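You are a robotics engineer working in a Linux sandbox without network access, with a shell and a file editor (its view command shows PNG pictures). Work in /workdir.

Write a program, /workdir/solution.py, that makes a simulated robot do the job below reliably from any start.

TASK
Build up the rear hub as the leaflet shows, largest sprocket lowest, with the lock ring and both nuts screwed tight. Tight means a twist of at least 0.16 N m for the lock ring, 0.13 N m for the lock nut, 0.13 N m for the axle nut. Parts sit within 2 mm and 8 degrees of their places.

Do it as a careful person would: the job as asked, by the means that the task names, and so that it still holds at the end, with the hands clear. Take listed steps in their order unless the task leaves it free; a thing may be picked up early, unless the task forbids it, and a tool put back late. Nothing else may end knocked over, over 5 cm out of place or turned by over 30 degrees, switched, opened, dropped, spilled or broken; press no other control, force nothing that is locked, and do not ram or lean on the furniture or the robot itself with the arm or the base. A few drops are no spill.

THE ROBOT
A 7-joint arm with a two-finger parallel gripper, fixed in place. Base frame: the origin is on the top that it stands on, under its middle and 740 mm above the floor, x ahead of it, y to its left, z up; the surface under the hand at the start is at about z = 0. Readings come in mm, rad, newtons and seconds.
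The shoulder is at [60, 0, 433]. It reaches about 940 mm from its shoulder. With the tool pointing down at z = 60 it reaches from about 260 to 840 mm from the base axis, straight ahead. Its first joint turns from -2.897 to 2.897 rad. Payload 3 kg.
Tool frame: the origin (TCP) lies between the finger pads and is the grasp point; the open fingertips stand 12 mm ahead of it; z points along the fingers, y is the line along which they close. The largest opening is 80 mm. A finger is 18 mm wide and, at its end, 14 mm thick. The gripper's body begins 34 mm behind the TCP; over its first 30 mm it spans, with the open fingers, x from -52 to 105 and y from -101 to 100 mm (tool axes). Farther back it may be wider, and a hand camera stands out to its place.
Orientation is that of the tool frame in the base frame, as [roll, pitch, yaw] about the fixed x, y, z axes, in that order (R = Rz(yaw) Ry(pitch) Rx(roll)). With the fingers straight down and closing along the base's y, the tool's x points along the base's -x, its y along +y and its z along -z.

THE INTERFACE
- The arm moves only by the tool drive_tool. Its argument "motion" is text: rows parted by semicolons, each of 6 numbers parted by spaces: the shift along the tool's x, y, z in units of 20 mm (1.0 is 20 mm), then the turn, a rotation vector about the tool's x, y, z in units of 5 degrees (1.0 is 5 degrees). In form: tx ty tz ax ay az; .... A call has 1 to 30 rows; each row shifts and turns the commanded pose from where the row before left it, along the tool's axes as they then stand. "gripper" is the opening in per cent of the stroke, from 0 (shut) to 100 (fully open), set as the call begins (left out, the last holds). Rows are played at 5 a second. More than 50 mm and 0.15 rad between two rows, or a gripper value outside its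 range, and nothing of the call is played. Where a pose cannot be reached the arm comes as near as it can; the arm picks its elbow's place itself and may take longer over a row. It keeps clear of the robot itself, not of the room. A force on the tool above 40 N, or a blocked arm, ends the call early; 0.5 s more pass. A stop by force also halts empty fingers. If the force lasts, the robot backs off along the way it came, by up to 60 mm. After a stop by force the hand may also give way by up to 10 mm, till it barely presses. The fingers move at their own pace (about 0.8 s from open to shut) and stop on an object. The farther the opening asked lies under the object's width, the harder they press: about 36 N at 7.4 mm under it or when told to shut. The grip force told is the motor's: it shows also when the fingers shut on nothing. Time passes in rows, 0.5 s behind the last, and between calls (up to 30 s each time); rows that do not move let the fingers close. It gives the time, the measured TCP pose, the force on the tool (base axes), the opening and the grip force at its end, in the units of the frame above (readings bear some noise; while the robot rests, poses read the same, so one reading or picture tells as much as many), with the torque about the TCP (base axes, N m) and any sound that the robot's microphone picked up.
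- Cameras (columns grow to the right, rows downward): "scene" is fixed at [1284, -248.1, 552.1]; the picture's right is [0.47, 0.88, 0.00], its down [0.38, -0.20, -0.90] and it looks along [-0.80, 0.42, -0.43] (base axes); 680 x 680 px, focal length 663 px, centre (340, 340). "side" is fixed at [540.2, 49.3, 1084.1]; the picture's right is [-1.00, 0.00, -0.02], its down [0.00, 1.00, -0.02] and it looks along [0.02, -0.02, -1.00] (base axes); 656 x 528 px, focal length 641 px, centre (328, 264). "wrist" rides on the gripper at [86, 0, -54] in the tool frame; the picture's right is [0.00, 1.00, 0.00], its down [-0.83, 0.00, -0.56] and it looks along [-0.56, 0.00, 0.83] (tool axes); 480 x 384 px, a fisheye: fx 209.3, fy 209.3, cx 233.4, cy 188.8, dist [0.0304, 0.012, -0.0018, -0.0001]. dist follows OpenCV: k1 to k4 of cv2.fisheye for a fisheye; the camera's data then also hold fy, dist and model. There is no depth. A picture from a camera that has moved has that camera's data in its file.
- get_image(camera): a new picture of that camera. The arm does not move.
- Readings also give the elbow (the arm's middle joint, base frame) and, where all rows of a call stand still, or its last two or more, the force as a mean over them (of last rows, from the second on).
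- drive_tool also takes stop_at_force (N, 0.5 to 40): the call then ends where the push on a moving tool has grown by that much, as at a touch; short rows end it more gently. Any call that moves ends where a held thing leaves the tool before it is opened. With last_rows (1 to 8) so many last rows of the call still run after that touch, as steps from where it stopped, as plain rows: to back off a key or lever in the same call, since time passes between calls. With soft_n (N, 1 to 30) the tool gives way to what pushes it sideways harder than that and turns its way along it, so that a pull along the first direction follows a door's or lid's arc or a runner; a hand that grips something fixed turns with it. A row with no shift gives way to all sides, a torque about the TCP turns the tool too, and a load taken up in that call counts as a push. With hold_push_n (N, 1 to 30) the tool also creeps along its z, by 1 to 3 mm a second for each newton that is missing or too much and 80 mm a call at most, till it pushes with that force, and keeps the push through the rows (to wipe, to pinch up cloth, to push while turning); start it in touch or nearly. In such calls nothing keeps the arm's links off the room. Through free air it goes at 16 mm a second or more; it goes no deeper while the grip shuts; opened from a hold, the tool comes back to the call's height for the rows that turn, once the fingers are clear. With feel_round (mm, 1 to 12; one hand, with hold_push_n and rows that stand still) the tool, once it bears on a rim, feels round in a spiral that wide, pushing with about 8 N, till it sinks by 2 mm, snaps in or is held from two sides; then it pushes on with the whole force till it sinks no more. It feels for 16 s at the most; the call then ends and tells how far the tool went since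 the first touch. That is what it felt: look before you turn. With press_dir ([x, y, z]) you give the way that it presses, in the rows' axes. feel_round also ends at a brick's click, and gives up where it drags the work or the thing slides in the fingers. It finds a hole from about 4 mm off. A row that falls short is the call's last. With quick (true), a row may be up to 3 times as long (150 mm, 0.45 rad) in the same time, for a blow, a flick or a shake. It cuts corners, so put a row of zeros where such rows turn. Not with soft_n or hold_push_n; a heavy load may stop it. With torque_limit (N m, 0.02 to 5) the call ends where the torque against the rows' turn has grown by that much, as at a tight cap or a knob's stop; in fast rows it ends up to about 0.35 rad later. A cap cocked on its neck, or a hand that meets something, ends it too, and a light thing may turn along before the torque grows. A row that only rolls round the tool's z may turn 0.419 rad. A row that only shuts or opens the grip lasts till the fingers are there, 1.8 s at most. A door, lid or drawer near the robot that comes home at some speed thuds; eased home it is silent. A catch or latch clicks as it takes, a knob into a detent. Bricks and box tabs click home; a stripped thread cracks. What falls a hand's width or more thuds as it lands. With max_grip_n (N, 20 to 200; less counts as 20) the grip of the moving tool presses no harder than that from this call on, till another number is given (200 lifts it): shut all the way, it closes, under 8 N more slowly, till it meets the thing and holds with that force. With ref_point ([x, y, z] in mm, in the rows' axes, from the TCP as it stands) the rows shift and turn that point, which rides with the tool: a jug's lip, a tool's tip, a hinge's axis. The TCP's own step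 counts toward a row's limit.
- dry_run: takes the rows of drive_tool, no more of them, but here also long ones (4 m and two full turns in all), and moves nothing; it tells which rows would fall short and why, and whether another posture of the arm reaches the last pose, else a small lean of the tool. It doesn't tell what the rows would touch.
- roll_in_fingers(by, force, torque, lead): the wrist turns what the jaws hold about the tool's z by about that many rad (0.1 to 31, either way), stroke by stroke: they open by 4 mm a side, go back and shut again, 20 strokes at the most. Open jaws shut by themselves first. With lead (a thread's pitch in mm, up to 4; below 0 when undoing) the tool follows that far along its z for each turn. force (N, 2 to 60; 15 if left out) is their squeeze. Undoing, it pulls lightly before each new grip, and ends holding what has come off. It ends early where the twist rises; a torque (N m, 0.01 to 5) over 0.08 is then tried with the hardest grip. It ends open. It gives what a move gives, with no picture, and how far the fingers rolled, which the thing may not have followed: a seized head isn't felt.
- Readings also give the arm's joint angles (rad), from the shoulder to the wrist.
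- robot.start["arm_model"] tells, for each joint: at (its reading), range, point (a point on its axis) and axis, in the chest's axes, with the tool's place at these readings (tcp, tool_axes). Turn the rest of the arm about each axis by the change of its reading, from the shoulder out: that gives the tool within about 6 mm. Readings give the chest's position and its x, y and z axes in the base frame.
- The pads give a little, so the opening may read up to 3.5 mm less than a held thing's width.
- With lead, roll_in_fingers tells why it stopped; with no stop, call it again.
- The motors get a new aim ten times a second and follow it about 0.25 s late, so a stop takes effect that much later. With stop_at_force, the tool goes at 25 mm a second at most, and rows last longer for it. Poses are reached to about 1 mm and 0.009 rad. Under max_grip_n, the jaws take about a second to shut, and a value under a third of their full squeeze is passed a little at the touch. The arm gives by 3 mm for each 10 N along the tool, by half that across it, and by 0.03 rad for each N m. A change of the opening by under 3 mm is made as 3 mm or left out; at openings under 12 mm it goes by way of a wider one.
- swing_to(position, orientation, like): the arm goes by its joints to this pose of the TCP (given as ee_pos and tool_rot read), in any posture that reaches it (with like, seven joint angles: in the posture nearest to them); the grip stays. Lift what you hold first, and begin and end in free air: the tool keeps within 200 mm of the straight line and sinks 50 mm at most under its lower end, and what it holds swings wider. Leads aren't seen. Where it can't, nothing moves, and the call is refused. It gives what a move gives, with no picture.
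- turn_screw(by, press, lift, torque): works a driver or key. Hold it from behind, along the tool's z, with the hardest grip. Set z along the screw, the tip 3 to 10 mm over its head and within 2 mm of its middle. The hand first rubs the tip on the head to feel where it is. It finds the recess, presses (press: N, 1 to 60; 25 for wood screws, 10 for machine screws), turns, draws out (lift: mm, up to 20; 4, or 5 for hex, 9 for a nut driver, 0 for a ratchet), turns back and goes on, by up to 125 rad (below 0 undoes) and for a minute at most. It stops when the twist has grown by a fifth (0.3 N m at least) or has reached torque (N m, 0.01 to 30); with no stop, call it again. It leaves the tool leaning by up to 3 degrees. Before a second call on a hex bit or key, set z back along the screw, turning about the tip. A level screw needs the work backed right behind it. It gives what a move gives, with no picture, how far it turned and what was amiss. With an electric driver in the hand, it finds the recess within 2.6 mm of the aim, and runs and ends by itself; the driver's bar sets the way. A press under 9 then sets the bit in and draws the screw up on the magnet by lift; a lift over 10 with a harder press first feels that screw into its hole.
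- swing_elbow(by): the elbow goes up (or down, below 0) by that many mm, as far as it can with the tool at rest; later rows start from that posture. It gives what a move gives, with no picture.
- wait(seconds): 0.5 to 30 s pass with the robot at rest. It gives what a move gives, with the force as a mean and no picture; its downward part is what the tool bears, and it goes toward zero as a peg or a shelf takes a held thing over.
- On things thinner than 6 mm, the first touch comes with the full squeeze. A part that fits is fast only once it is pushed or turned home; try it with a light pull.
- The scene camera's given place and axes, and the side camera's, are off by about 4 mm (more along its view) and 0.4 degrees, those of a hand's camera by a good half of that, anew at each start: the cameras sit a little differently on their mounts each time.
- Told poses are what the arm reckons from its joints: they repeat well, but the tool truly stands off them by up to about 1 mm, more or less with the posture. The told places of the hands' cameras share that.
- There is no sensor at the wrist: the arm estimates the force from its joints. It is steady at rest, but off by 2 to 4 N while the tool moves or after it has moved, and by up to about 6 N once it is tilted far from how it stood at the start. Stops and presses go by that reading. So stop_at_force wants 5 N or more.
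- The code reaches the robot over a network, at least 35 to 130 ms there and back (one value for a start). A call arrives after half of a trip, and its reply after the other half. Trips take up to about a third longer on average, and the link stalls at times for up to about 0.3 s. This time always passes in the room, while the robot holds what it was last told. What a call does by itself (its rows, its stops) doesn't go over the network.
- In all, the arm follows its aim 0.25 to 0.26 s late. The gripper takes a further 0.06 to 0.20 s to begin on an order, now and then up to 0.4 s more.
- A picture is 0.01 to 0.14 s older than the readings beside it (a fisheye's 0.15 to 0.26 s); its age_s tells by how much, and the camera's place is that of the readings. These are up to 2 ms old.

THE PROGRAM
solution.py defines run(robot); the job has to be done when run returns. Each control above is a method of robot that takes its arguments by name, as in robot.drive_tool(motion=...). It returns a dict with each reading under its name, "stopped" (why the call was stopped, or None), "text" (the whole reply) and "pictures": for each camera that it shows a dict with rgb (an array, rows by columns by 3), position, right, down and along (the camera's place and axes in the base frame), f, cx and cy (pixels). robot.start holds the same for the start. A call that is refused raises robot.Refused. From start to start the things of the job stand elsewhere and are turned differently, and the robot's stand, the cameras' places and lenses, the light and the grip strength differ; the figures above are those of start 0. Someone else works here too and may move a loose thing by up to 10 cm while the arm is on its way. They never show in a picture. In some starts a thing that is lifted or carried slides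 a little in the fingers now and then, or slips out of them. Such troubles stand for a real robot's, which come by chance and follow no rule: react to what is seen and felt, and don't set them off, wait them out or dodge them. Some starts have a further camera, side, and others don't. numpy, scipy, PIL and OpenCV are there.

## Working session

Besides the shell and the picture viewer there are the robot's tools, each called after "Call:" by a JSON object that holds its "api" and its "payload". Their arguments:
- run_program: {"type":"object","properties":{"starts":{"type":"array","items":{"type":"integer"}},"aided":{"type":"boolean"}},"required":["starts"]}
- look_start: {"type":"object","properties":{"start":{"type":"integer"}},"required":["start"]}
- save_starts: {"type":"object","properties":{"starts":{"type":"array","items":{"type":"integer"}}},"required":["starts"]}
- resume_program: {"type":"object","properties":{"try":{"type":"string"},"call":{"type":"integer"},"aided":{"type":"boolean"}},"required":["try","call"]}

Start 0 reads:
t: 0.0
ee_pos: [319.2, 403.6, 345.8]
tool_rot: [3.14, 0.002, -3.138]
force: [0.0, 0.0, 0.0]
wrist_torque: [0.0, 0.0, 0.0]
opening: 79.9
finger_force: 0.0
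joint angles: [0.953, -0.087, 0.047, 2.41, 0.005, 0.815, 0.995]
elbow: [87.8, 47.0, 754.8]
chest position: [-0.1, 0.1, 432.9]
chest axes: [[1.0, -0.0004, 0.0], [0.0004, 1.0, 0.0], [0.0, 0.0, 1.0]]
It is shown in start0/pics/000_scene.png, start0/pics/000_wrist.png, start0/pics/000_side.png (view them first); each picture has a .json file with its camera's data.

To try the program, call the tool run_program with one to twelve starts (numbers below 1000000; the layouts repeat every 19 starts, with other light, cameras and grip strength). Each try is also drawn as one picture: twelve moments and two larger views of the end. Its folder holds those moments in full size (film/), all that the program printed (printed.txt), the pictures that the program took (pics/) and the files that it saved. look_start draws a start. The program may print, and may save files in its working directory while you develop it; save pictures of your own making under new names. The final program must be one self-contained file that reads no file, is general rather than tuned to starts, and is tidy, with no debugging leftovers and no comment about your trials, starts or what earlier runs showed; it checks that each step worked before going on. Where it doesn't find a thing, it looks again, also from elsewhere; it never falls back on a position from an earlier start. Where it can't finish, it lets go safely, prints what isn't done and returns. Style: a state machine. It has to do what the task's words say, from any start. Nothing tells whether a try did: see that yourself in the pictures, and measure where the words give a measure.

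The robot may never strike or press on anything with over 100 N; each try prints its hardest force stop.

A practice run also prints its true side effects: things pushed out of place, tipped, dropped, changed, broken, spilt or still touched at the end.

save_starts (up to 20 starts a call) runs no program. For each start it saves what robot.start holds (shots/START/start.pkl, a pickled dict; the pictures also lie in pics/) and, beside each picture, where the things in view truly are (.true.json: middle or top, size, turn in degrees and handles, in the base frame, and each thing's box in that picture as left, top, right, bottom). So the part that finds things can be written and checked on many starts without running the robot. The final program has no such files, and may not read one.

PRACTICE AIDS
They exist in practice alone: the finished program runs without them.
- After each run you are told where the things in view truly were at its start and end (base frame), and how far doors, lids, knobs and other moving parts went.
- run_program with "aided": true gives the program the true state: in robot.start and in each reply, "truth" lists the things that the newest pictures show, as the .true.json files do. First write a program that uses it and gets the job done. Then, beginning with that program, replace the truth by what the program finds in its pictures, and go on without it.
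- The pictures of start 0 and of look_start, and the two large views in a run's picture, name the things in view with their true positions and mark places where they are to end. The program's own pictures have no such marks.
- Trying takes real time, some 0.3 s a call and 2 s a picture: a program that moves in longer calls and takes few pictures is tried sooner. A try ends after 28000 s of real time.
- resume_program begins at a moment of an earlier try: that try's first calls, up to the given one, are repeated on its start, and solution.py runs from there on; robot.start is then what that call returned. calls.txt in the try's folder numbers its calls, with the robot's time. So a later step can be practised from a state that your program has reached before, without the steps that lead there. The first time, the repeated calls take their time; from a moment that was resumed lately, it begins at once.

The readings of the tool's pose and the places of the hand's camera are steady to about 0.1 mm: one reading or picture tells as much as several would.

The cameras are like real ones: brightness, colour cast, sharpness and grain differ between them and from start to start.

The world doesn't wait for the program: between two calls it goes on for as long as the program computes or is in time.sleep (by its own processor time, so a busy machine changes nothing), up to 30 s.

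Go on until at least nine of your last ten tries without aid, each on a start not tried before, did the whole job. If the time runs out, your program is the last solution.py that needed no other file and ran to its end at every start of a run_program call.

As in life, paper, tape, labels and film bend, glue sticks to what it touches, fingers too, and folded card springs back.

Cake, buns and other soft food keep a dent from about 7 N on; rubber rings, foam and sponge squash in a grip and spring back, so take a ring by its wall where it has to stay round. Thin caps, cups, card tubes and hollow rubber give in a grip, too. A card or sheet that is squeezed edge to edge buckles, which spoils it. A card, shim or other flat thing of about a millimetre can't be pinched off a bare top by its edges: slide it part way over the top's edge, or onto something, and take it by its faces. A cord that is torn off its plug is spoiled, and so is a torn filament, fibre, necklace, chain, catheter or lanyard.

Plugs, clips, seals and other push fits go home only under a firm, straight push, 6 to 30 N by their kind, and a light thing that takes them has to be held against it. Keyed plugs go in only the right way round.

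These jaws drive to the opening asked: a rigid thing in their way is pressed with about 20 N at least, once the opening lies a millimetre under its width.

```bash
cd /workdir; ls -laR . | head -50; cat start0/pics/*.json; nproc; free -g; python3 -c "import numpy, scipy, cv2, PIL; print(numpy.__version__, scipy.__version__, cv2.__version__, PIL.__version__)"; python3 --version; pip list 2>/dev/null
```

```text
.:
total 16
drwxr-xr-x  4 agent agent 4096 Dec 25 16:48 .
drwxr-xr-x 22 root  root  4096 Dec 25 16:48 ..
drwxr-xr-x  2 agent agent 4096 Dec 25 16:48 pics
drwxr-xr-x  3 agent agent 4096 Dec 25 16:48 start0

./pics:
total 8
drwxr-xr-x 2 agent agent 4096 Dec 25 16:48 .
drwxr-xr-x 4 agent agent 4096 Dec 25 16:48 ..

./start0:
total 12
drwxr-xr-x 3 agent agent 4096 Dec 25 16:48 .
drwxr-xr-x 4 agent agent 4096 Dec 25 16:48 ..
drwxr-xr-x 2 agent agent 4096 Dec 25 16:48 pics

./start0/pics:
total 1544
drwxr-xr-x 2 agent agent   4096 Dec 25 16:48 .
drwxr-xr-x 3 agent agent   4096 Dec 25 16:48 ..
-rw-r--r-- 1 agent agent    193 Jan  1  1970 000_scene.json
-rw-r--r-- 1 agent agent 803253 Jan  1  1970 000_scene.png
-rw-r--r-- 1 agent agent    198 Jan  1  1970 000_side.json
-rw-r--r-- 1 agent agent 526561 Jan  1  1970 000_side.png
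-rw-r--r-- 1 agent agent    268 Jan  1  1970 000_wrist.json
-rw-r--r-- 1 agent agent 224888 Jan  1  1970 000_wrist.png
{"position": [1284.0, -248.1, 552.1], "right": [0.4659, 0.8848, 0.0], "down": [0.383, -0.2016, -0.9015], "along": [-0.7977, 0.42, -0.4328], "f": 662.8, "cx": 340.0, "cy": 340.0, "age_s": 0.027}{"position": [540.2, 49.3, 1084.1], "right": [-0.9998, 0.0004, -0.0187], "down": [0.0007, 0.9999, -0.0151], "along": [0.0187, -0.0151, -0.9997], "f": 641.0, "cx": 328.0, "cy": 264.0, "age_s": 0.047}{"position": [233.6, 402.3, 399.8], "right": [-0.0021, 1.0, 0.0019], "down": [0.8251, 0.0007, 0.5649], "along": [0.5649, 0.0027, -0.8251], "f": 209.3, "cx": 233.4, "cy": 188.8, "fy": 209.3, "dist": [0.0304, 0.012, -0.0018, -0.0001], "model": "fisheye", "age_s": 0.238}2
               total        used        free      shared  buff/cache   available
Mem:               3           0           3           0           0           3
Swap:              0           0           0
2.3.5 1.16.1 4.12.0 12.3.0
Python 3.13.15
```

View /workdir/start0/pics/000_scene.png

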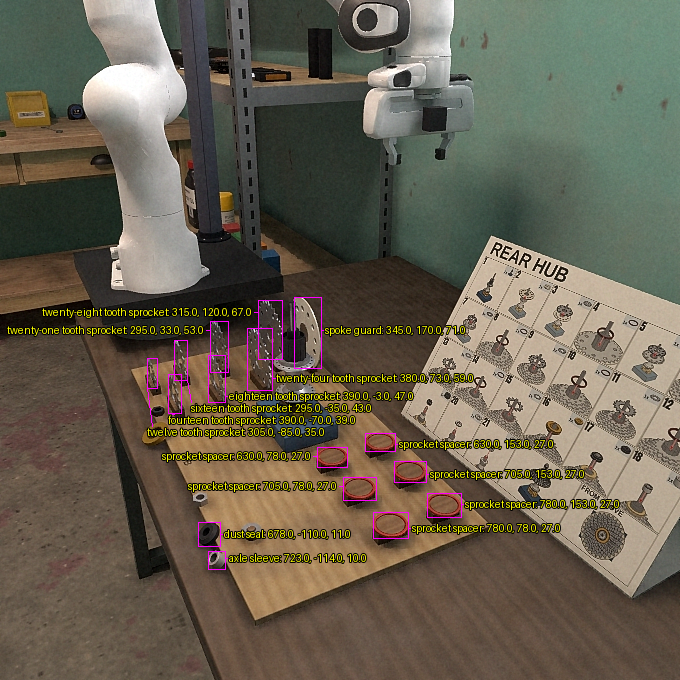

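View /workdir/start0/pics/000_wrist.png

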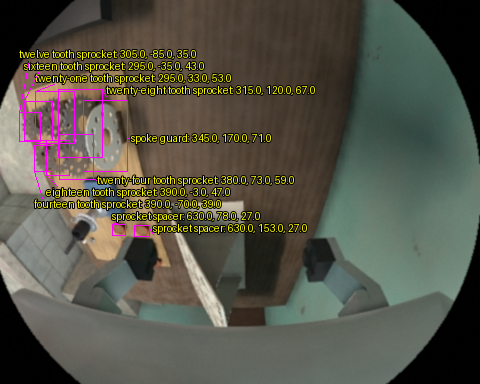

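View /workdir/start0/pics/000_side.png

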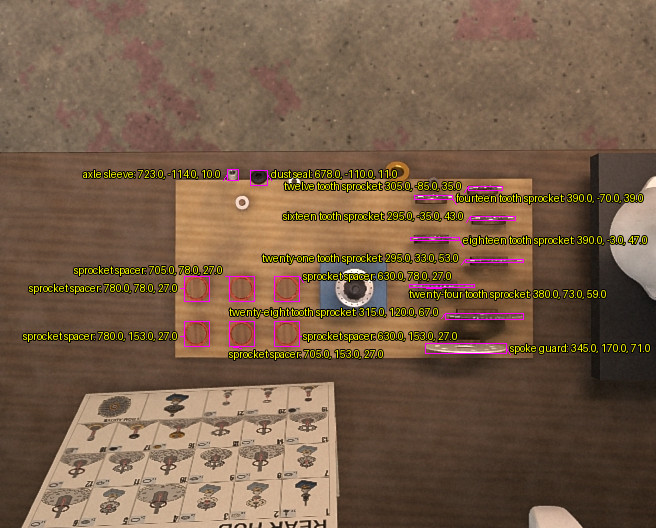

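Call:
{"api": "save_starts", "payload": {"starts": [0,1,2,3,4,5,6,7,8,9,10,11,12,13,14,15,16,17,18]}}

```text
shots/0: start.pkl, pics/000_scene.true.json, pics/000_wrist.true.json, pics/000_side.true.json
shots/1: start.pkl, pics/000_scene.true.json, pics/000_wrist.true.json, pics/000_side.true.json
shots/2: start.pkl, pics/000_scene.true.json, pics/000_wrist.true.json, pics/000_side.true.json
shots/3: start.pkl, pics/000_scene.true.json, pics/000_wrist.true.json, pics/000_side.true.json
shots/4: start.pkl, pics/000_scene.true.json, pics/000_wrist.true.json, pics/000_side.true.json
shots/5: start.pkl, pics/000_scene.true.json, pics/000_wrist.true.json, pics/000_side.true.json
shots/6: start.pkl, pics/000_scene.true.json, pics/000_wrist.true.json, pics/000_side.true.json
shots/7: start.pkl, pics/000_scene.true.json, pics/000_wrist.true.json, pics/000_side.true.json
shots/8: start.pkl, pics/000_scene.true.json, pics/000_wrist.true.json, pics/000_side.true.json
shots/9: start.pkl, pics/000_scene.true.json, pics/000_wrist.true.json, pics/000_side.true.json
shots/10: start.pkl, pics/000_scene.true.json, pics/000_wrist.true.json, pics/000_side.true.json
shots/11: start.pkl, pics/000_scene.true.json, pics/000_wrist.true.json, pics/000_side.true.json
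shots/12: start.pkl, pics/000_scene.true.json, pics/000_wrist.true.json, pics/000_side.true.json
shots/13: start.pkl, pics/000_scene.true.json, pics/000_wrist.true.json, pics/000_side.true.json
shots/14: start.pkl, pics/000_scene.true.json, pics/000_wrist.true.json, pics/000_side.true.json
shots/15: start.pkl, pics/000_scene.true.json, pics/000_wrist.true.json, pics/000_side.true.json
shots/16: start.pkl, pics/000_scene.true.json, pics/000_wrist.true.json, pics/000_side.true.json
shots/17: start.pkl, pics/000_scene.true.json, pics/000_wrist.true.json, pics/000_side.true.json
shots/18: start.pkl, pics/000_scene.true.json, pics/000_wrist.true.json, pics/000_side.true.json
```

```bash
cd /workdir; ls -la shots/0 shots/0/pics; cat shots/0/pics/000_scene.true.json; echo; cat shots/0/pics/000_side.true.json; echo; python3 -c "
import pickle
d=pickle.load(open('shots/0/start.pkl','rb'))
for k,v in d.items():
    if k=='pictures':
        for c,p in v.items(): print(c,{a:(b if a!='rgb' else b.shape) for a,b in p.items()})
    else: print(k,v)
"
```

```text
shots/0:
total 2928
drwxr-xr-x  3 agent agent    4096 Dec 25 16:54 .
drwxr-xr-x 21 agent agent    4096 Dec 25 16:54 ..
drwxr-xr-x  2 agent agent    4096 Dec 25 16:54 pics
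-rw-r--r--  1 agent agent 2982400 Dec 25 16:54 start.pkl

shots/0/pics:
total 1564
drwxr-xr-x 2 agent agent   4096 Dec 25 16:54 .
drwxr-xr-x 3 agent agent   4096 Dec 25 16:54 ..
-rw-r--r-- 1 agent agent    193 Jan  1  1970 000_scene.json
-rw-r--r-- 1 agent agent 819524 Jan  1  1970 000_scene.png
-rw-r--r-- 1 agent agent   2774 Jan  1  1970 000_scene.true.json
-rw-r--r-- 1 agent agent    198 Jan  1  1970 000_side.json
-rw-r--r-- 1 agent agent 525717 Jan  1  1970 000_side.png
-rw-r--r-- 1 agent agent   2774 Jan  1  1970 000_side.true.json
-rw-r--r-- 1 agent agent    268 Jan  1  1970 000_wrist.json
-rw-r--r-- 1 agent agent 213321 Jan  1  1970 000_wrist.png
-rw-r--r-- 1 agent agent   2584 Jan  1  1970 000_wrist.true.json
{"time_s": 0.0, "things": [{"name": "spoke guard", "centre": [345.0, 170.0, 71.0], "size": [124.0, 124.0, 2.0], "yaw": 0.0, "tilt": 90, "foot_top_z": [4.0, 138.0], "box": [294, 297, 321, 368]}, {"name": "twenty-eight tooth sprocket", "centre": [315.0, 120.0, 67.0], "size": [117.0, 117.0, 2.0], "yaw": 0.0, "tilt": 90, "foot_top_z": [4.0, 130.0], "box": [258, 300, 282, 359]}, {"name": "sprocket spacer", "centre": [630.0, 153.0, 27.0], "size": [41.0, 41.0, 3.0], "yaw": 0.0, "tilt": 0, "foot_top_z": [25.0, 28.0], "box": [365, 433, 395, 451]}, {"name": "twenty-four tooth sprocket", "centre": [380.0, 73.0, 59.0], "size": [100.0, 100.0, 2.0], "yaw": 0.0, "tilt": 90, "foot_top_z": [5.0, 113.0], "box": [247, 328, 272, 390]}, {"name": "sprocket spacer", "centre": [705.0, 153.0, 27.0], "size": [41.0, 41.0, 3.0], "yaw": 0.0, "tilt": 0, "foot_top_z": [25.0, 28.0], "box": [394, 461, 426, 482]}, {"name": "twenty-one tooth sprocket", "centre": [295.0, 33.0, 53.0], "size": [88.0, 88.0, 2.0], "yaw": 0.0, "tilt": 90, "foot_top_z": [5.0, 101.0], "box": [210, 321, 228, 372]}, {"name":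 "sprocket spacer", "centre": [780.0, 153.0, 27.0], "size": [41.0, 41.0, 3.0], "yaw": 0.0, "tilt": 0, "foot_top_z": [25.0, 28.0], "box": [427, 493, 461, 517]}, {"name": "eighteen tooth sprocket", "centre": [390.0, -3.0, 47.0], "size": [76.0, 76.0, 2.0], "yaw": 0.0, "tilt": 90, "foot_top_z": [6.0, 88.0], "box": [208, 355, 225, 402]}, {"name": "sprocket spacer", "centre": [630.0, 78.0, 27.0], "size": [41.0, 41.0, 3.0], "yaw": 0.0, "tilt": 0, "foot_top_z": [25.0, 28.0], "box": [317, 447, 347, 467]}, {"name": "sixteen tooth sprocket", "centre": [295.0, -35.0, 43.0], "size": [68.0, 68.0, 2.0], "yaw": 0.0, "tilt": 90, "foot_top_z": [6.0, 80.0], "box": [174, 340, 187, 380]}, {"name": "sprocket spacer", "centre": [705.0, 78.0, 27.0], "size": [41.0, 41.0, 3.0], "yaw": 0.0, "tilt": 0, "foot_top_z": [25.0, 28.0], "box": [343, 477, 376, 500]}, {"name": "fourteen tooth sprocket", "centre": [390.0, -70.0, 39.0], "size": [60.0, 60.0, 2.0], "yaw": 0.0, "tilt": 90, "foot_top_z": [6.0, 72.0], "box": [168, 374, 181, 413]}, {"name": "sprocket spacer", "centre": [780.0, 78.0, 27.0], "size": [41.0, 41.0, 3.0], "yaw": 0.0, "tilt": 0, "foot_top_z": [25.0, 28.0], "box": [373, 512, 408, 538]}, {"name": "twelve tooth sprocket", "centre": [305.0, -85.0, 35.0], "size": [52.0, 52.0, 2.0], "yaw": 0.0, "tilt": 90, "foot_top_z": [7.0, 63.0], "box": [147, 358, 157, 388]}, {"name": "dust seal", "centre": [678.0, -110.0, 11.0], "size": [28.0, 28.0, 8.0], "yaw": -9.0, "tilt": 33, "foot_top_z": [-1.0, 23.0], "box": [198, 522, 220, 546]}, {"name": "axle sleeve", "centre": [723.0, -114.0, 10.0], "size": [17.0, 17.0, 11.0], "yaw": 45.0, "tilt": 39, "foot_top_z": [-2.0, 21.0], "box": [208, 551, 225, 569]}]}
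{"time_s": 0.0, "things": [{"name": "spoke guard", "centre": [345.0, 170.0, 71.0], "size": [124.0, 124.0, 2.0], "yaw": 0.0, "tilt": 90, "foot_top_z": [4.0, 138.0], "box": [425, 343, 506, 353]}, {"name": "twenty-eight tooth sprocket", "centre": [315.0, 120.0, 67.0], "size": [117.0, 117.0, 2.0], "yaw": 0.0, "tilt": 90, "foot_top_z": [4.0, 130.0], "box": [445, 313, 523, 319]}, {"name": "sprocket spacer", "centre": [630.0, 153.0, 27.0], "size": [41.0, 41.0, 3.0], "yaw": 0.0, "tilt": 0, "foot_top_z": [25.0, 28.0], "box": [274, 321, 299, 346]}, {"name": "twenty-four tooth sprocket", "centre": [380.0, 73.0, 59.0], "size": [100.0, 100.0, 2.0], "yaw": 0.0, "tilt": 90, "foot_top_z": [5.0, 113.0], "box": [409, 284, 474, 287]}, {"name": "sprocket spacer", "centre": [705.0, 153.0, 27.0], "size": [41.0, 41.0, 3.0], "yaw": 0.0, "tilt": 0, "foot_top_z": [25.0, 28.0], "box": [229, 321, 254, 346]}, {"name": "twenty-one tooth sprocket", "centre": [295.0, 33.0, 53.0], "size": [88.0, 88.0, 2.0], "yaw": 0.0, "tilt": 90, "foot_top_z": [5.0, 101.0], "box": [465, 259, 523, 262]}, {"name": "sprocket spacer", "centre": [780.0, 153.0, 27.0], "size": [41.0, 41.0, 3.0], "yaw": 0.0, "tilt": 0, "foot_top_z": [25.0, 28.0], "box": [184, 321, 209, 346]}, {"name": "eighteen tooth sprocket", "centre": [390.0, -3.0, 47.0], "size": [76.0, 76.0, 2.0], "yaw": 0.0, "tilt": 90, "foot_top_z": [6.0, 88.0], "box": [410, 237, 459, 240]}, {"name": "sprocket spacer", "centre": [630.0, 78.0, 27.0], "size": [41.0, 41.0, 3.0], "yaw": 0.0, "tilt": 0, "foot_top_z": [25.0, 28.0], "box": [274, 276, 299, 301]}, {"name": "sixteen tooth sprocket", "centre": [295.0, -35.0, 43.0], "size": [68.0, 68.0, 2.0], "yaw": 0.0, "tilt": 90, "foot_top_z": [6.0, 80.0], "box": [470, 216, 515, 220]}, {"name": "sprocket spacer", "centre": [705.0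, 78.0, 27.0], "size": [41.0, 41.0, 3.0], "yaw": 0.0, "tilt": 0, "foot_top_z": [25.0, 28.0], "box": [229, 276, 254, 301]}, {"name": "fourteen tooth sprocket", "centre": [390.0, -70.0, 39.0], "size": [60.0, 60.0, 2.0], "yaw": 0.0, "tilt": 90, "foot_top_z": [6.0, 72.0], "box": [414, 195, 452, 199]}, {"name": "sprocket spacer", "centre": [780.0, 78.0, 27.0], "size": [41.0, 41.0, 3.0], "yaw": 0.0, "tilt": 0, "foot_top_z": [25.0, 28.0], "box": [184, 276, 209, 301]}, {"name": "twelve tooth sprocket", "centre": [305.0, -85.0, 35.0], "size": [52.0, 52.0, 2.0], "yaw": 0.0, "tilt": 90, "foot_top_z": [7.0, 63.0], "box": [468, 186, 502, 190]}, {"name": "dust seal", "centre": [678.0, -110.0, 11.0], "size": [28.0, 28.0, 8.0], "yaw": -9.0, "tilt": 33, "foot_top_z": [-1.0, 23.0], "box": [250, 170, 267, 185]}, {"name": "axle sleeve", "centre": [723.0, -114.0, 10.0], "size": [17.0, 17.0, 11.0], "yaw": 45.0, "tilt": 39, "foot_top_z": [-2.0, 21.0], "box": [227, 169, 238, 180]}]}
stopped None
text t: 0.0
ee_pos: [319.2, 403.6, 345.8]
tool_rot: [3.14, 0.002, -3.138]
force: [0.0, 0.0, 0.0]
wrist_torque: [0.0, 0.0, 0.0]
opening: 79.9
finger_force: 0.0
joint angles: [0.953, -0.087, 0.047, 2.41, 0.005, 0.815, 0.995]
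elbow: [87.8, 47.0, 754.8]
chest position: [-0.1, 0.1, 432.9]
chest axes: [[1.0, -0.0004, 0.0], [0.0004, 1.0, 0.0], [0.0, 0.0, 1.0]]
t 0.0
ee_pos [319.2, 403.6, 345.8]
tool_rot [3.14, 0.002, -3.138]
force [0.0, 0.0, 0.0]
wrist_torque [0.0, 0.0, 0.0]
opening 79.9
finger_force 0.0
joint angles [0.953, -0.087, 0.047, 2.41, 0.005, 0.815, 0.995]
elbow [87.8, 47.0, 754.8]
chest position [-0.1, 0.1, 432.9]
chest axes [[1.0, -0.0004, 0.0], [0.0004, 1.0, 0.0], [0.0, 0.0, 1.0]]
scene {'position': array([1284. , -248.1,  552.1]), 'right': array([0.4659, 0.8848, 0.    ]), 'down': array([ 0.383 , -0.2016, -0.9015]), 'along': array([-0.7977,  0.42  , -0.4328]), 'f': 662.8, 'cx': 340.0, 'cy': 340.0, 'age_s': 0.027, 'rgb': (680, 680, 3)}
wrist {'position': array([233.6, 402.3, 399.8]), 'right': array([-0.0021,  1.    ,  0.0019]), 'down': array([8.251e-01, 7.000e-04, 5.649e-01]), 'along': array([ 0.5649,  0.0027, -0.8251]), 'f': 209.3, 'cx': 233.4, 'cy': 188.8, 'fy': 209.3, 'dist': array([ 0.0304,  0.012 , -0.0018, -0.0001]), 'model': 'fisheye', 'age_s': 0.238, 'rgb': (384, 480, 3)}
side {'position': array([ 540.2,   49.3, 1084.1]), 'right': array([-9.998e-01,  4.000e-04, -1.870e-02]), 'down': array([ 7.000e-04,  9.999e-01, -1.510e-02]), 'along': array([ 0.0187, -0.0151, -0.9997]), 'f': 641.0, 'cx': 328.0, 'cy': 264.0, 'age_s': 0.047, 'rgb': (528, 656, 3)}
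arm_model {'at': [0.95365, -0.08762, 0.04712, 2.41117, 0.00454, 0.81559, 0.99431], 'range': [[-2.86234, 2.86234], [-1.72788, 1.72788], [-2.86234, 2.86234], [0.10472, 3.03687], [-2.86234, 2.86234], [-0.57596, 3.12414], [-3.64774, 2.07694]], 'point': [[60.0, 0.0, 0.0], [60.0, 0.0, 0.0], [44.0, -22.5, 314.8], [88.4, 46.7, 322.0], [270.8, 329.6, 119.7], [270.8, 329.6, 119.7], [318.7, 403.6, 12.9]], 'axis': [[0.0, 0.0, 1.0], [-0.8155, 0.5788, 0.0], [-0.0506, -0.0713, 0.9962], [-0.8417, 0.5399, -0.0041], [0.3963, 0.6127, -0.6838], [-0.8401, 0.5425, -0.0008], [0.0019, 0.0015, -1.0]], 'slides': [False, False, False, False, False, False, False], 'tcp': [318.9, 403.8, -87.1], 'tool_axes': [[-1.0, -0.0031, -0.0019], [-0.0031, 1.0, 0.0015], [0.0019, 0.0015, -1.0]]}
```

```bash
cd /workdir; mkdir -p v; python3 -c "
from PIL import Image
im=Image.open('shots/0/pics/000_scene.png')
im.crop((390,220,680,610)).resize((1160,1560),Image.LANCZOS).save('v/leaf0.png')
im.crop((120,270,480,630)).resize((1440,1440),Image.LANCZOS).save('v/board0.png')
im=Image.open('shots/0/pics/000_side.png')
im.crop((160,140,550,380)).resize((1560,960),Image.LANCZOS).save('v/side0.png')
"
```

```text
(no output)
```

View /workdir/v/leaf0.png

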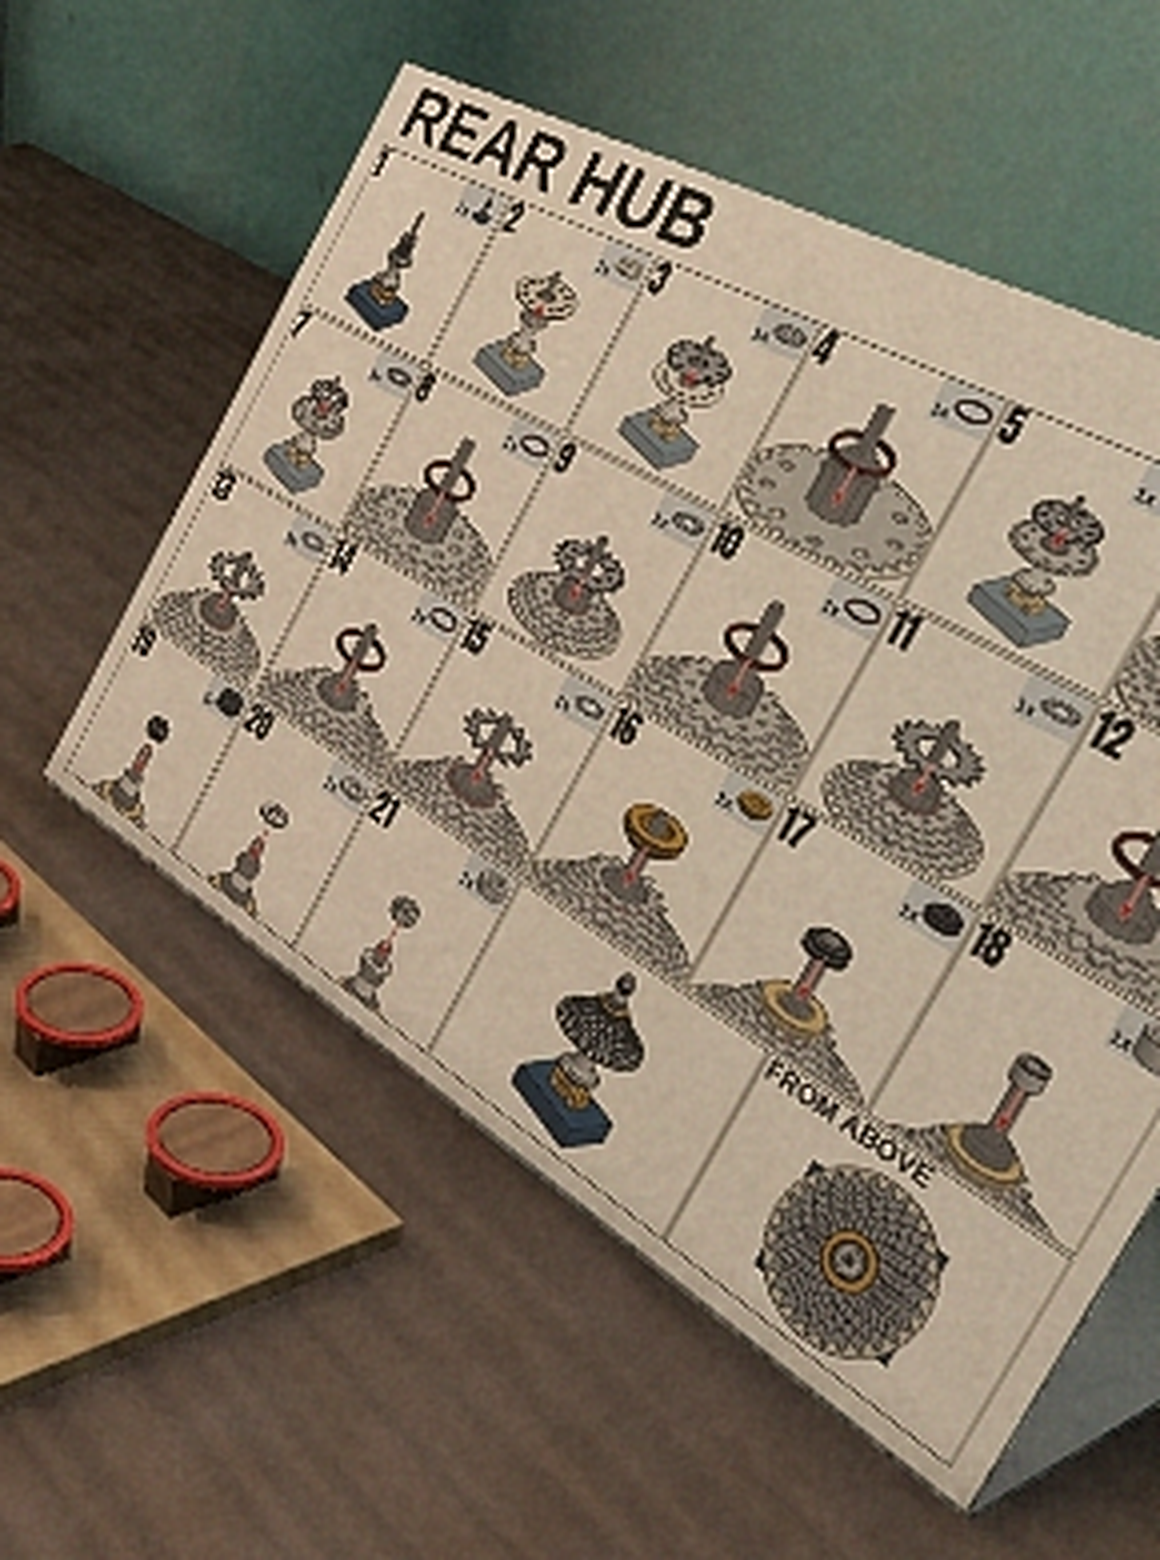

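View /workdir/v/board0.png

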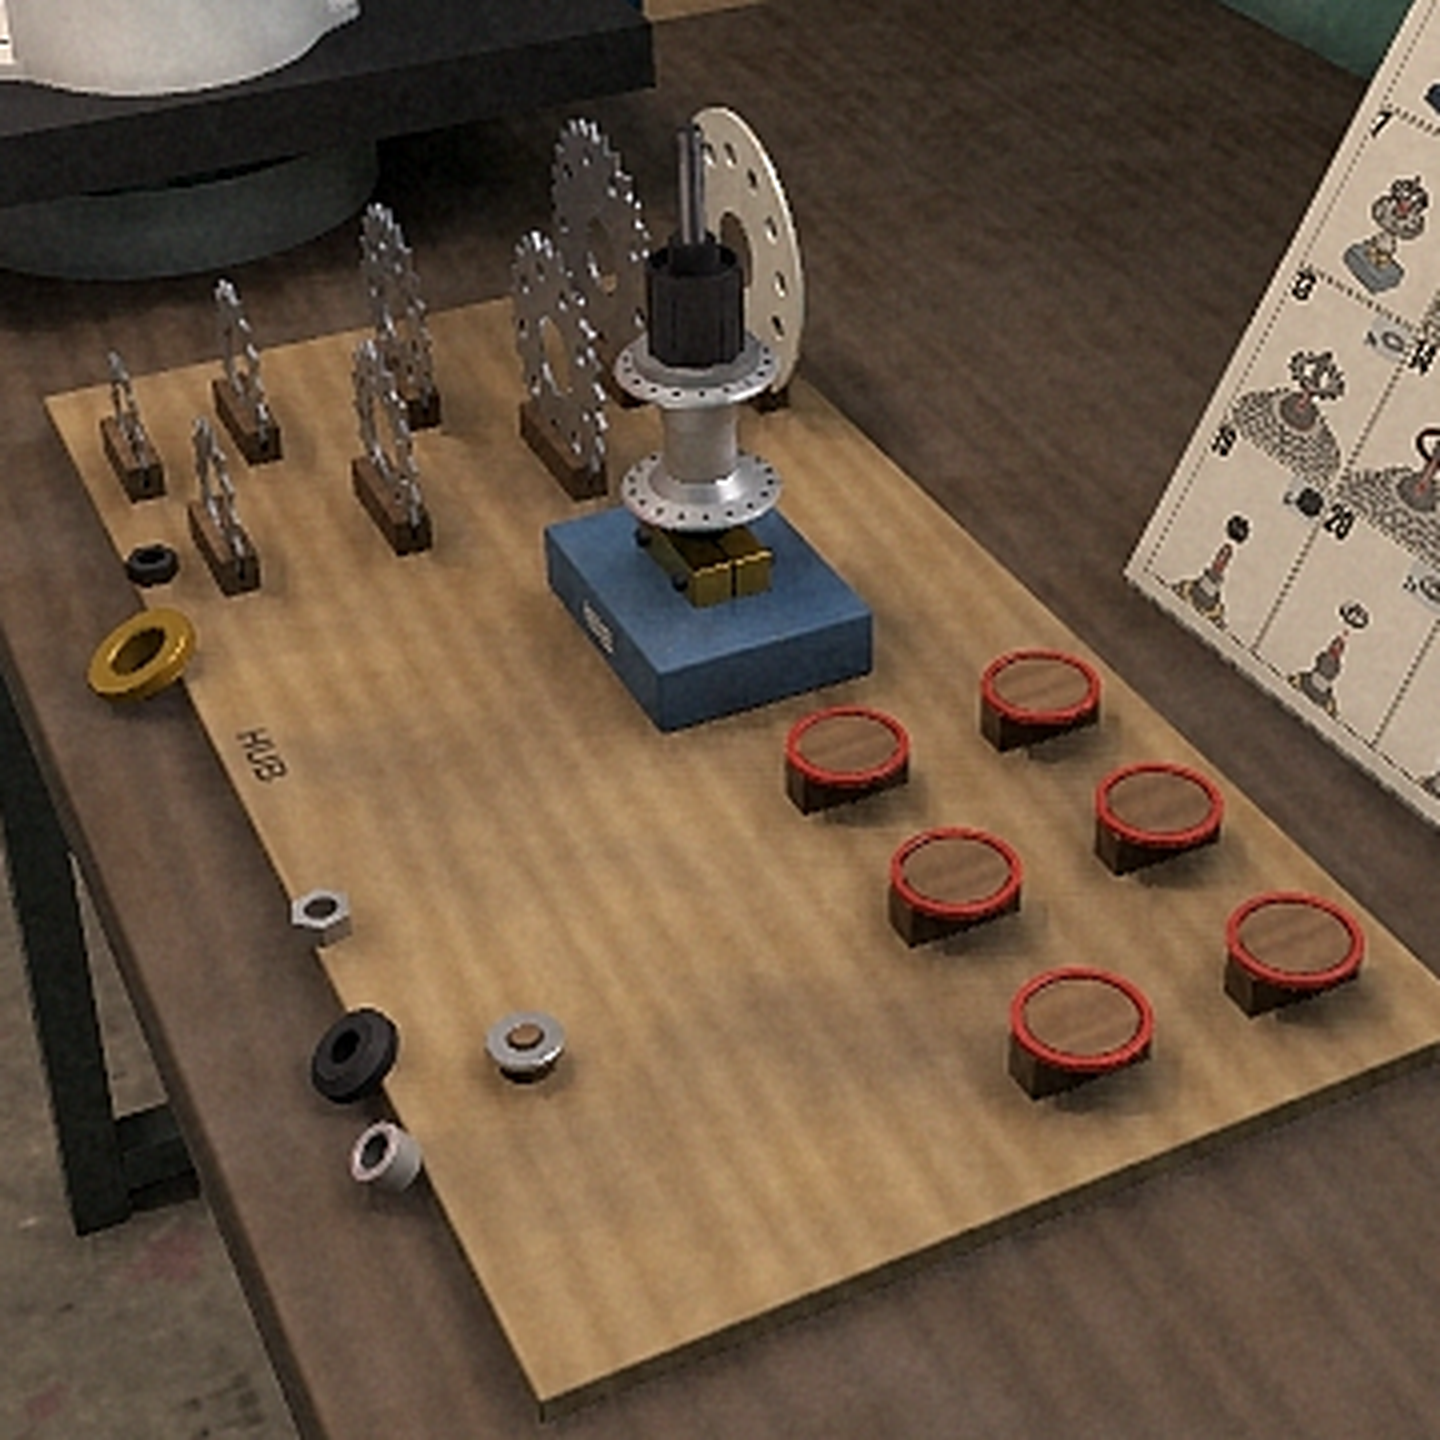

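View /workdir/v/side0.png

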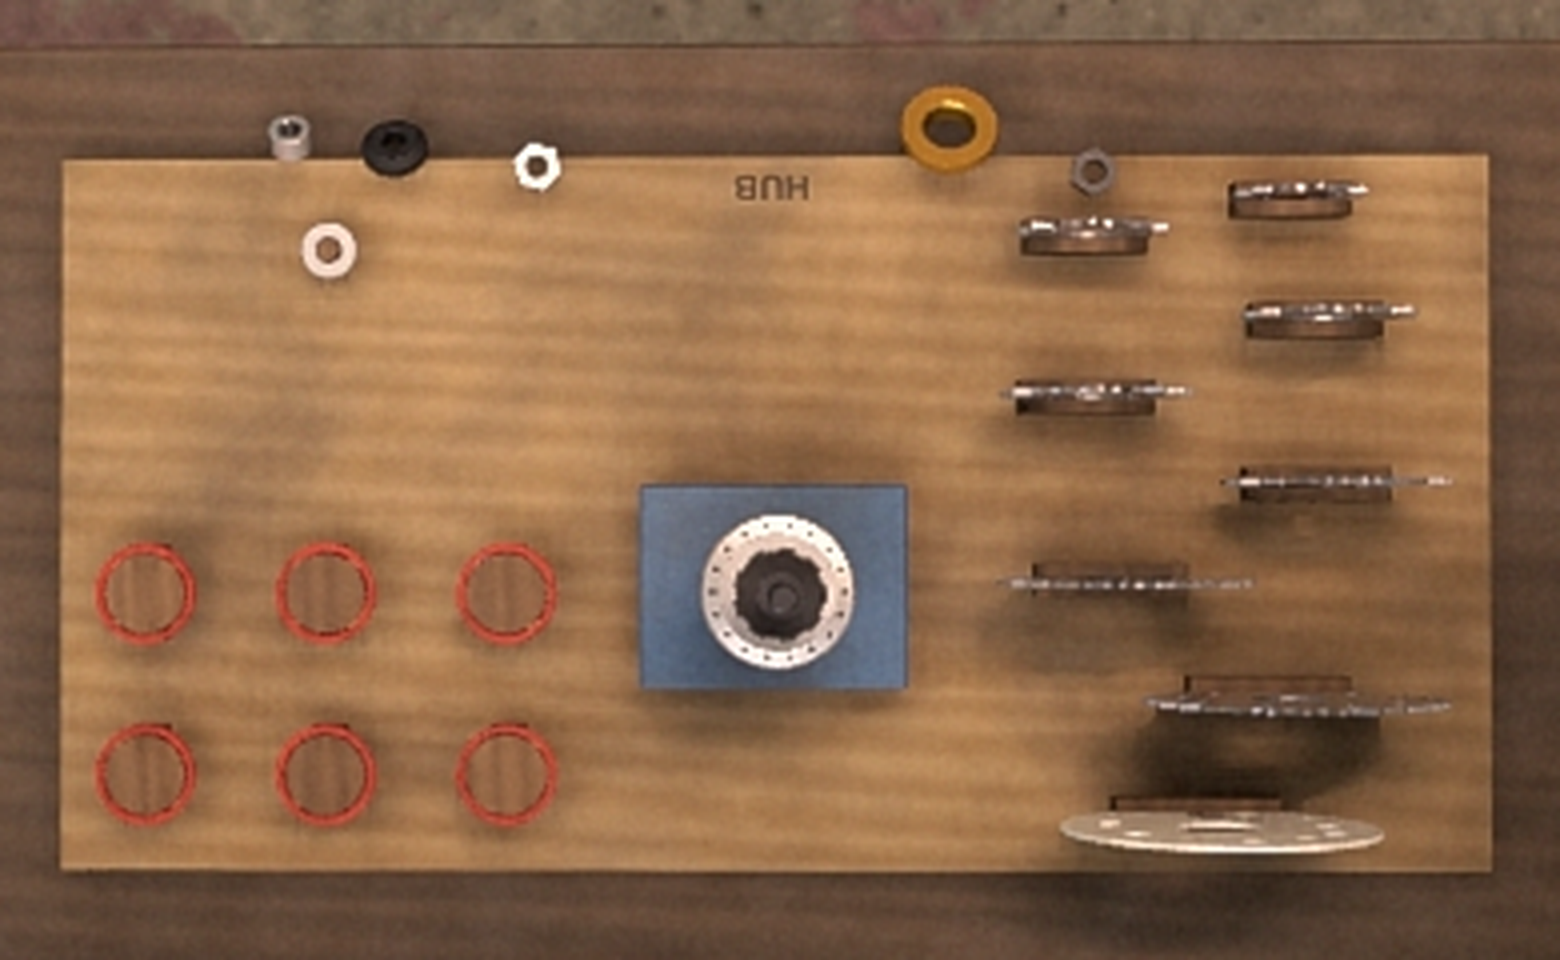

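```bash
cd /workdir; python3 -c "
from PIL import Image
import json,pickle
for nm,cam in (('scene','scene'),('side','side')):
  for part in range(2):
    ids=list(range(part*10,min(19,part*10+10)))
    W=Image.new('RGB',(4*480,3*480))
    for k,i in enumerate(ids):
        im=Image.open(f'shots/{i}/pics/000_{cam}.png'); im.thumbnail((480,480))
        W.paste(im,((k%4)*480,(k//4)*480))
    W.save(f'v/all_{nm}{part}.png')
for i in range(19):
    d=pickle.load(open(f'shots/{i}/start.pkl','rb'))
    print(i,d['ee_pos'],d['tool_rot'],list(d['pictures']),d['pictures']['scene']['position'],d['pictures']['side']['position'], d['pictures']['wrist']['f'],d['pictures']['wrist']['cx'],d['chest position'])
    t={}
    for c in ('scene','side','wrist'):
        for th in json.load(open(f'shots/{i}/pics/000_{c}.true.json'))['things']:
            t[(th['name'],tuple(th['centre']))]=th
    print('   ',[(k[0][:14],k[1],v['yaw'],v['tilt']) for k,v in t.items() if k[0][:14] in ('spoke guard','dust seal','axle sleeve','twelve tooth s') or ('sprocket' not in k[0])])
"
```

```text
0 [319.2, 403.6, 345.8] [3.14, 0.002, -3.138] ['scene', 'wrist', 'side'] [1284.  -248.1  552.1] [ 540.2   49.3 1084.1] 209.3 233.4 [-0.1, 0.1, 432.9]
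    [('spoke guard', (345.0, 170.0, 71.0), 0.0, 90), ('twelve tooth s', (305.0, -85.0, 35.0), 0.0, 90), ('dust seal', (678.0, -110.0, 11.0), -9.0, 33), ('axle sleeve', (723.0, -114.0, 10.0), 45.0, 39)]
1 [412.9, 164.3, 423.0] [3.141, 0.0, -3.14] ['scene', 'wrist', 'side'] [-249.9 -786.5  635.9] [ 481.7 -223.7 1080.8] 209.3 233.4 [-0.1, -0.0, 432.9]
    [('spoke guard', (345.0, 170.0, 71.0), 0.0, 90), ('twelve tooth s', (305.0, -85.0, 35.0), 0.0, 90), ('dust seal', (688.0, 15.0, 13.0), -174.0, 0), ('axle sleeve', (775.0, 0.0, 15.0), 0.0, 0)]
2 [549.0, 46.4, 349.3] [-3.141, 0.0, 3.14] ['scene', 'wrist', 'side'] [1354.4 -280.   461.4] [ 542.1 -190.5 1434.4] 209.3 233.4 [0.0, -0.1, 433.0]
    [('spoke guard', (345.0, 170.0, 71.0), 0.0, 90), ('twelve tooth s', (305.0, -85.0, 35.0), 0.0, 90), ('dust seal', (750.0, -115.0, 9.0), 169.0, 23), ('axle sleeve', (748.0, 95.0, 15.0), -16.0, 0)]
3 [500.3, -99.7, 421.6] [-3.142, 0.0, 3.142] ['scene', 'wrist', 'side'] [1732.2 -306.5  537.4] [ 677.6  335.7 1058.4] 209.3 233.4 [-0.0, 0.1, 433.1]
    [('spoke guard', (345.0, 170.0, 71.0), 0.0, 90), ('twelve tooth s', (305.0, -85.0, 35.0), 0.0, 90), ('dust seal', (674.0, -119.0, 4.0), -174.0, 0), ('axle sleeve', (527.0, -88.0, 15.0), -154.0, 0)]
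4 [5.3, -398.0, 425.3] [3.141, 0.0, 3.141] ['scene', 'wrist', 'side'] [1103.5 -512.5  538.5] [ 513.2 -299.2 1078.2] 209.3 233.4 [0.1, 0.0, 433.0]
    [('spoke guard', (378.0, -619.0, 71.0), 135.0, 90), ('twelve tooth s', (587.0, -467.0, 35.0), 135.0, 90), ('dust seal', (432.0, -279.0, 12.0), -26.0, 37), ('axle sleeve', (39.0, -293.0, 15.0), -175.0, 0)]
5 [254.6, -335.2, 441.1] [3.141, -0.002, -3.14] ['scene', 'wrist', 'side'] [1115.1 -441.8  490.8] [ 350.7 -561.  1097.1] 209.3 233.4 [-0.1, 0.0, 433.1]
    [('spoke guard', (343.0, -654.0, 71.0), 135.0, 90), ('twelve tooth s', (552.0, -502.0, 35.0), 135.0, 90), ('dust seal', (209.0, -279.0, 13.0), 135.0, 0), ('axle sleeve', (429.0, -336.0, 6.0), -129.0, 0)]
6 [455.9, 56.5, 346.2] [-3.141, -0.002, 3.141] ['scene', 'wrist', 'side'] [1080.6  444.8  482. ] [ 389.9 -179.8 1100.9] 209.3 233.4 [0.1, 0.1, 433.0]
    [('spoke guard', (655.0, -220.0, 71.0), -180.0, 90), ('twelve tooth s', (695.0, 35.0, 35.0), -180.0, 90), ('dust seal', (403.0, 42.0, 13.0), 92.0, 0), ('axle sleeve', (168.0, -230.0, 8.0), -92.0, 90)]
7 [-80.1, -550.6, 433.4] [3.14, 0.0, -3.14] ['scene', 'wrist', 'side'] [1046.6 -474.4  513. ] [ 636.5 -176.8 1342.9] 209.3 233.4 [-0.1, -0.1, 433.1]
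    [('spoke guard', (379.0, -619.0, 71.0), 135.0, 90), ('twelve tooth s', (587.0, -466.0, 35.0), 135.0, 90), ('dust seal', (70.0, -213.0, 4.0), -148.0, 0), ('axle sleeve', (476.0, -363.0, 15.0), 23.0, 0)]
8 [179.2, -441.1, 380.3] [3.141, 0.0, -3.141] ['scene', 'wrist', 'side'] [1132.8 -535.7  560.1] [ 458.1 -109.9 1073.6] 209.3 233.4 [-0.2, 0.0, 432.9]
    [('spoke guard', (414.0, -583.0, 71.0), 135.0, 90), ('twelve tooth s', (622.0, -431.0, 35.0), 135.0, 90), ('dust seal', (406.0, -182.0, 11.0), -130.0, 36), ('axle sleeve', (451.0, -223.0, 9.0), 134.0, 90)]
9 [475.6, 96.4, 368.6] [-3.141, 0.0, 3.141] ['scene', 'wrist', 'side'] [1152.2 -573.7  521.5] [ 567.7 -132.  1101.1] 209.3 233.4 [-0.1, 0.1, 433.0]
    [('spoke guard', (345.0, 170.0, 71.0), 0.0, 90), ('twelve tooth s', (305.0, -85.0, 35.0), 0.0, 90), ('dust seal', (550.0, -111.0, 10.0), -27.0, 28), ('axle sleeve', (798.0, -103.0, 15.0), 89.0, 0)]
10 [269.8, 420.3, 342.9] [-3.14, 0.0, -3.142] ['scene', 'wrist', 'side'] [ 569.9 1123.9  398.7] [ 418.4  513.1 1076.8] 209.3 233.4 [0.2, -0.1, 433.1]
    [('spoke guard', (654.0, 343.0, 71.0), -135.0, 90), ('twelve tooth s', (502.0, 551.0, 35.0), -135.0, 90), ('dust seal', (302.0, 211.0, 13.0), -54.0, 0), ('axle sleeve', (267.0, 310.0, 15.0), -134.0, 0)]
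11 [466.2, -134.1, 403.4] [3.141, -0.002, 3.14] ['scene', 'wrist', 'side'] [ 524.9 1051.2  443. ] [ 349.5  295.3 1077.7] 209.3 233.4 [0.0, 0.0, 432.9]
    [('spoke guard', (654.0, 343.0, 71.0), -135.0, 90), ('twelve tooth s', (502.0, 551.0, 35.0), -135.0, 90), ('dust seal', (329.0, 233.0, 13.0), -48.0, 0), ('axle sleeve', (388.0, 399.0, 15.0), -125.0, 0)]
12 [412.3, 256.0, 388.6] [3.141, 0.0, 3.14] ['scene', 'wrist', 'side'] [1032.2  641.3  557.4] [ 678.6  297.9 1055.6] 209.3 233.4 [0.0, -0.2, 433.1]
    [('spoke guard', (705.0, -120.0, 71.0), -180.0, 90), ('twelve tooth s', (745.0, 135.0, 35.0), -180.0, 90), ('dust seal', (441.0, 70.0, 13.0), 169.0, 0), ('axle sleeve', (191.0, 113.0, 6.0), 63.0, 0)]
13 [-112.0, -511.1, 413.7] [-3.142, 0.0, 3.142] ['scene', 'wrist', 'side'] [325.7 341.  483.4] [ 429.9 -225.4 1012.1] 209.3 233.4 [0.0, -0.0, 433.0]
    [('spoke guard', (343.0, -654.0, 71.0), 135.0, 90), ('twelve tooth s', (552.0, -502.0, 35.0), 135.0, 90), ('dust seal', (393.0, -321.0, 13.0), 82.0, 0), ('axle sleeve', (374.0, -275.0, 8.0), 133.0, 90)]
14 [470.8, 116.4, 407.5] [3.142, 0.0, 3.14] ['scene', 'wrist', 'side'] [1285.  -423.8  504.6] [ 471.9 -217.3 1075.5] 209.3 233.4 [-0.1, 0.0, 433.2]
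    [('spoke guard', (345.0, 170.0, 71.0), 0.0, 90), ('twelve tooth s', (305.0, -85.0, 35.0), 0.0, 90), ('dust seal', (705.0, 0.0, 13.0), 0.0, 0), ('axle sleeve', (733.0, 40.0, 15.0), -22.0, 0)]
15 [548.0, 62.3, 413.7] [-3.138, -0.002, 3.14] ['scene', 'wrist', 'side'] [1150.9 -549.5  564.2] [ 589.2 -246.8 1065.8] 209.3 233.4 [-0.0, 0.1, 432.9]
    [('spoke guard', (345.0, 170.0, 71.0), 0.0, 90), ('twelve tooth s', (305.0, -85.0, 35.0), 0.0, 90), ('dust seal', (863.0, 189.0, 4.0), 3.0, 0), ('axle sleeve', (697.0, 48.0, 15.0), -121.0, 0)]
16 [440.0, -219.8, 374.9] [3.142, 0.0, -3.141] ['scene', 'wrist', 'side'] [1124.5 -475.7  514. ] [  38.  -617.8 1067.7] 209.3 233.4 [0.0, 0.1, 433.0]
    [('spoke guard', (343.0, -654.0, 71.0), 135.0, 90), ('twelve tooth s', (552.0, -502.0, 35.0), 135.0, 90), ('dust seal', (416.0, -330.0, 10.0), 146.0, 30), ('axle sleeve', (45.0, -237.0, 6.0), -46.0, 0)]
17 [-188.1, 336.2, 394.5] [3.141, 0.0, 3.14] ['scene', 'wrist', 'side'] [ 345.2 1339.   515.7] [ 383.   619.1 1033. ] 209.3 233.4 [0.2, -0.1, 433.1]
    [('spoke guard', (30.0, 345.0, 71.0), 90.0, 90), ('twelve tooth s', (285.0, 305.0, 35.0), 90.0, 90), ('dust seal', (200.0, 705.0, 13.0), 90.0, 0), ('axle sleeve', (269.0, 556.0, 15.0), -170.0, 0)]
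18 [416.1, -76.9, 342.5] [3.14, 0.002, 3.137] ['scene', 'wrist', 'side'] [-339.5 -768.7  423.1] [ 485.6  197.1 1091.8] 209.3 233.4 [-0.2, -0.0, 433.1]
    [('spoke guard', (345.0, 170.0, 71.0), 0.0, 90), ('twelve tooth s', (305.0, -85.0, 35.0), 0.0, 90), ('dust seal', (524.0, -91.0, 13.0), -106.0, 0), ('axle sleeve', (809.0, 114.0, 15.0), -22.0, 0)]
```

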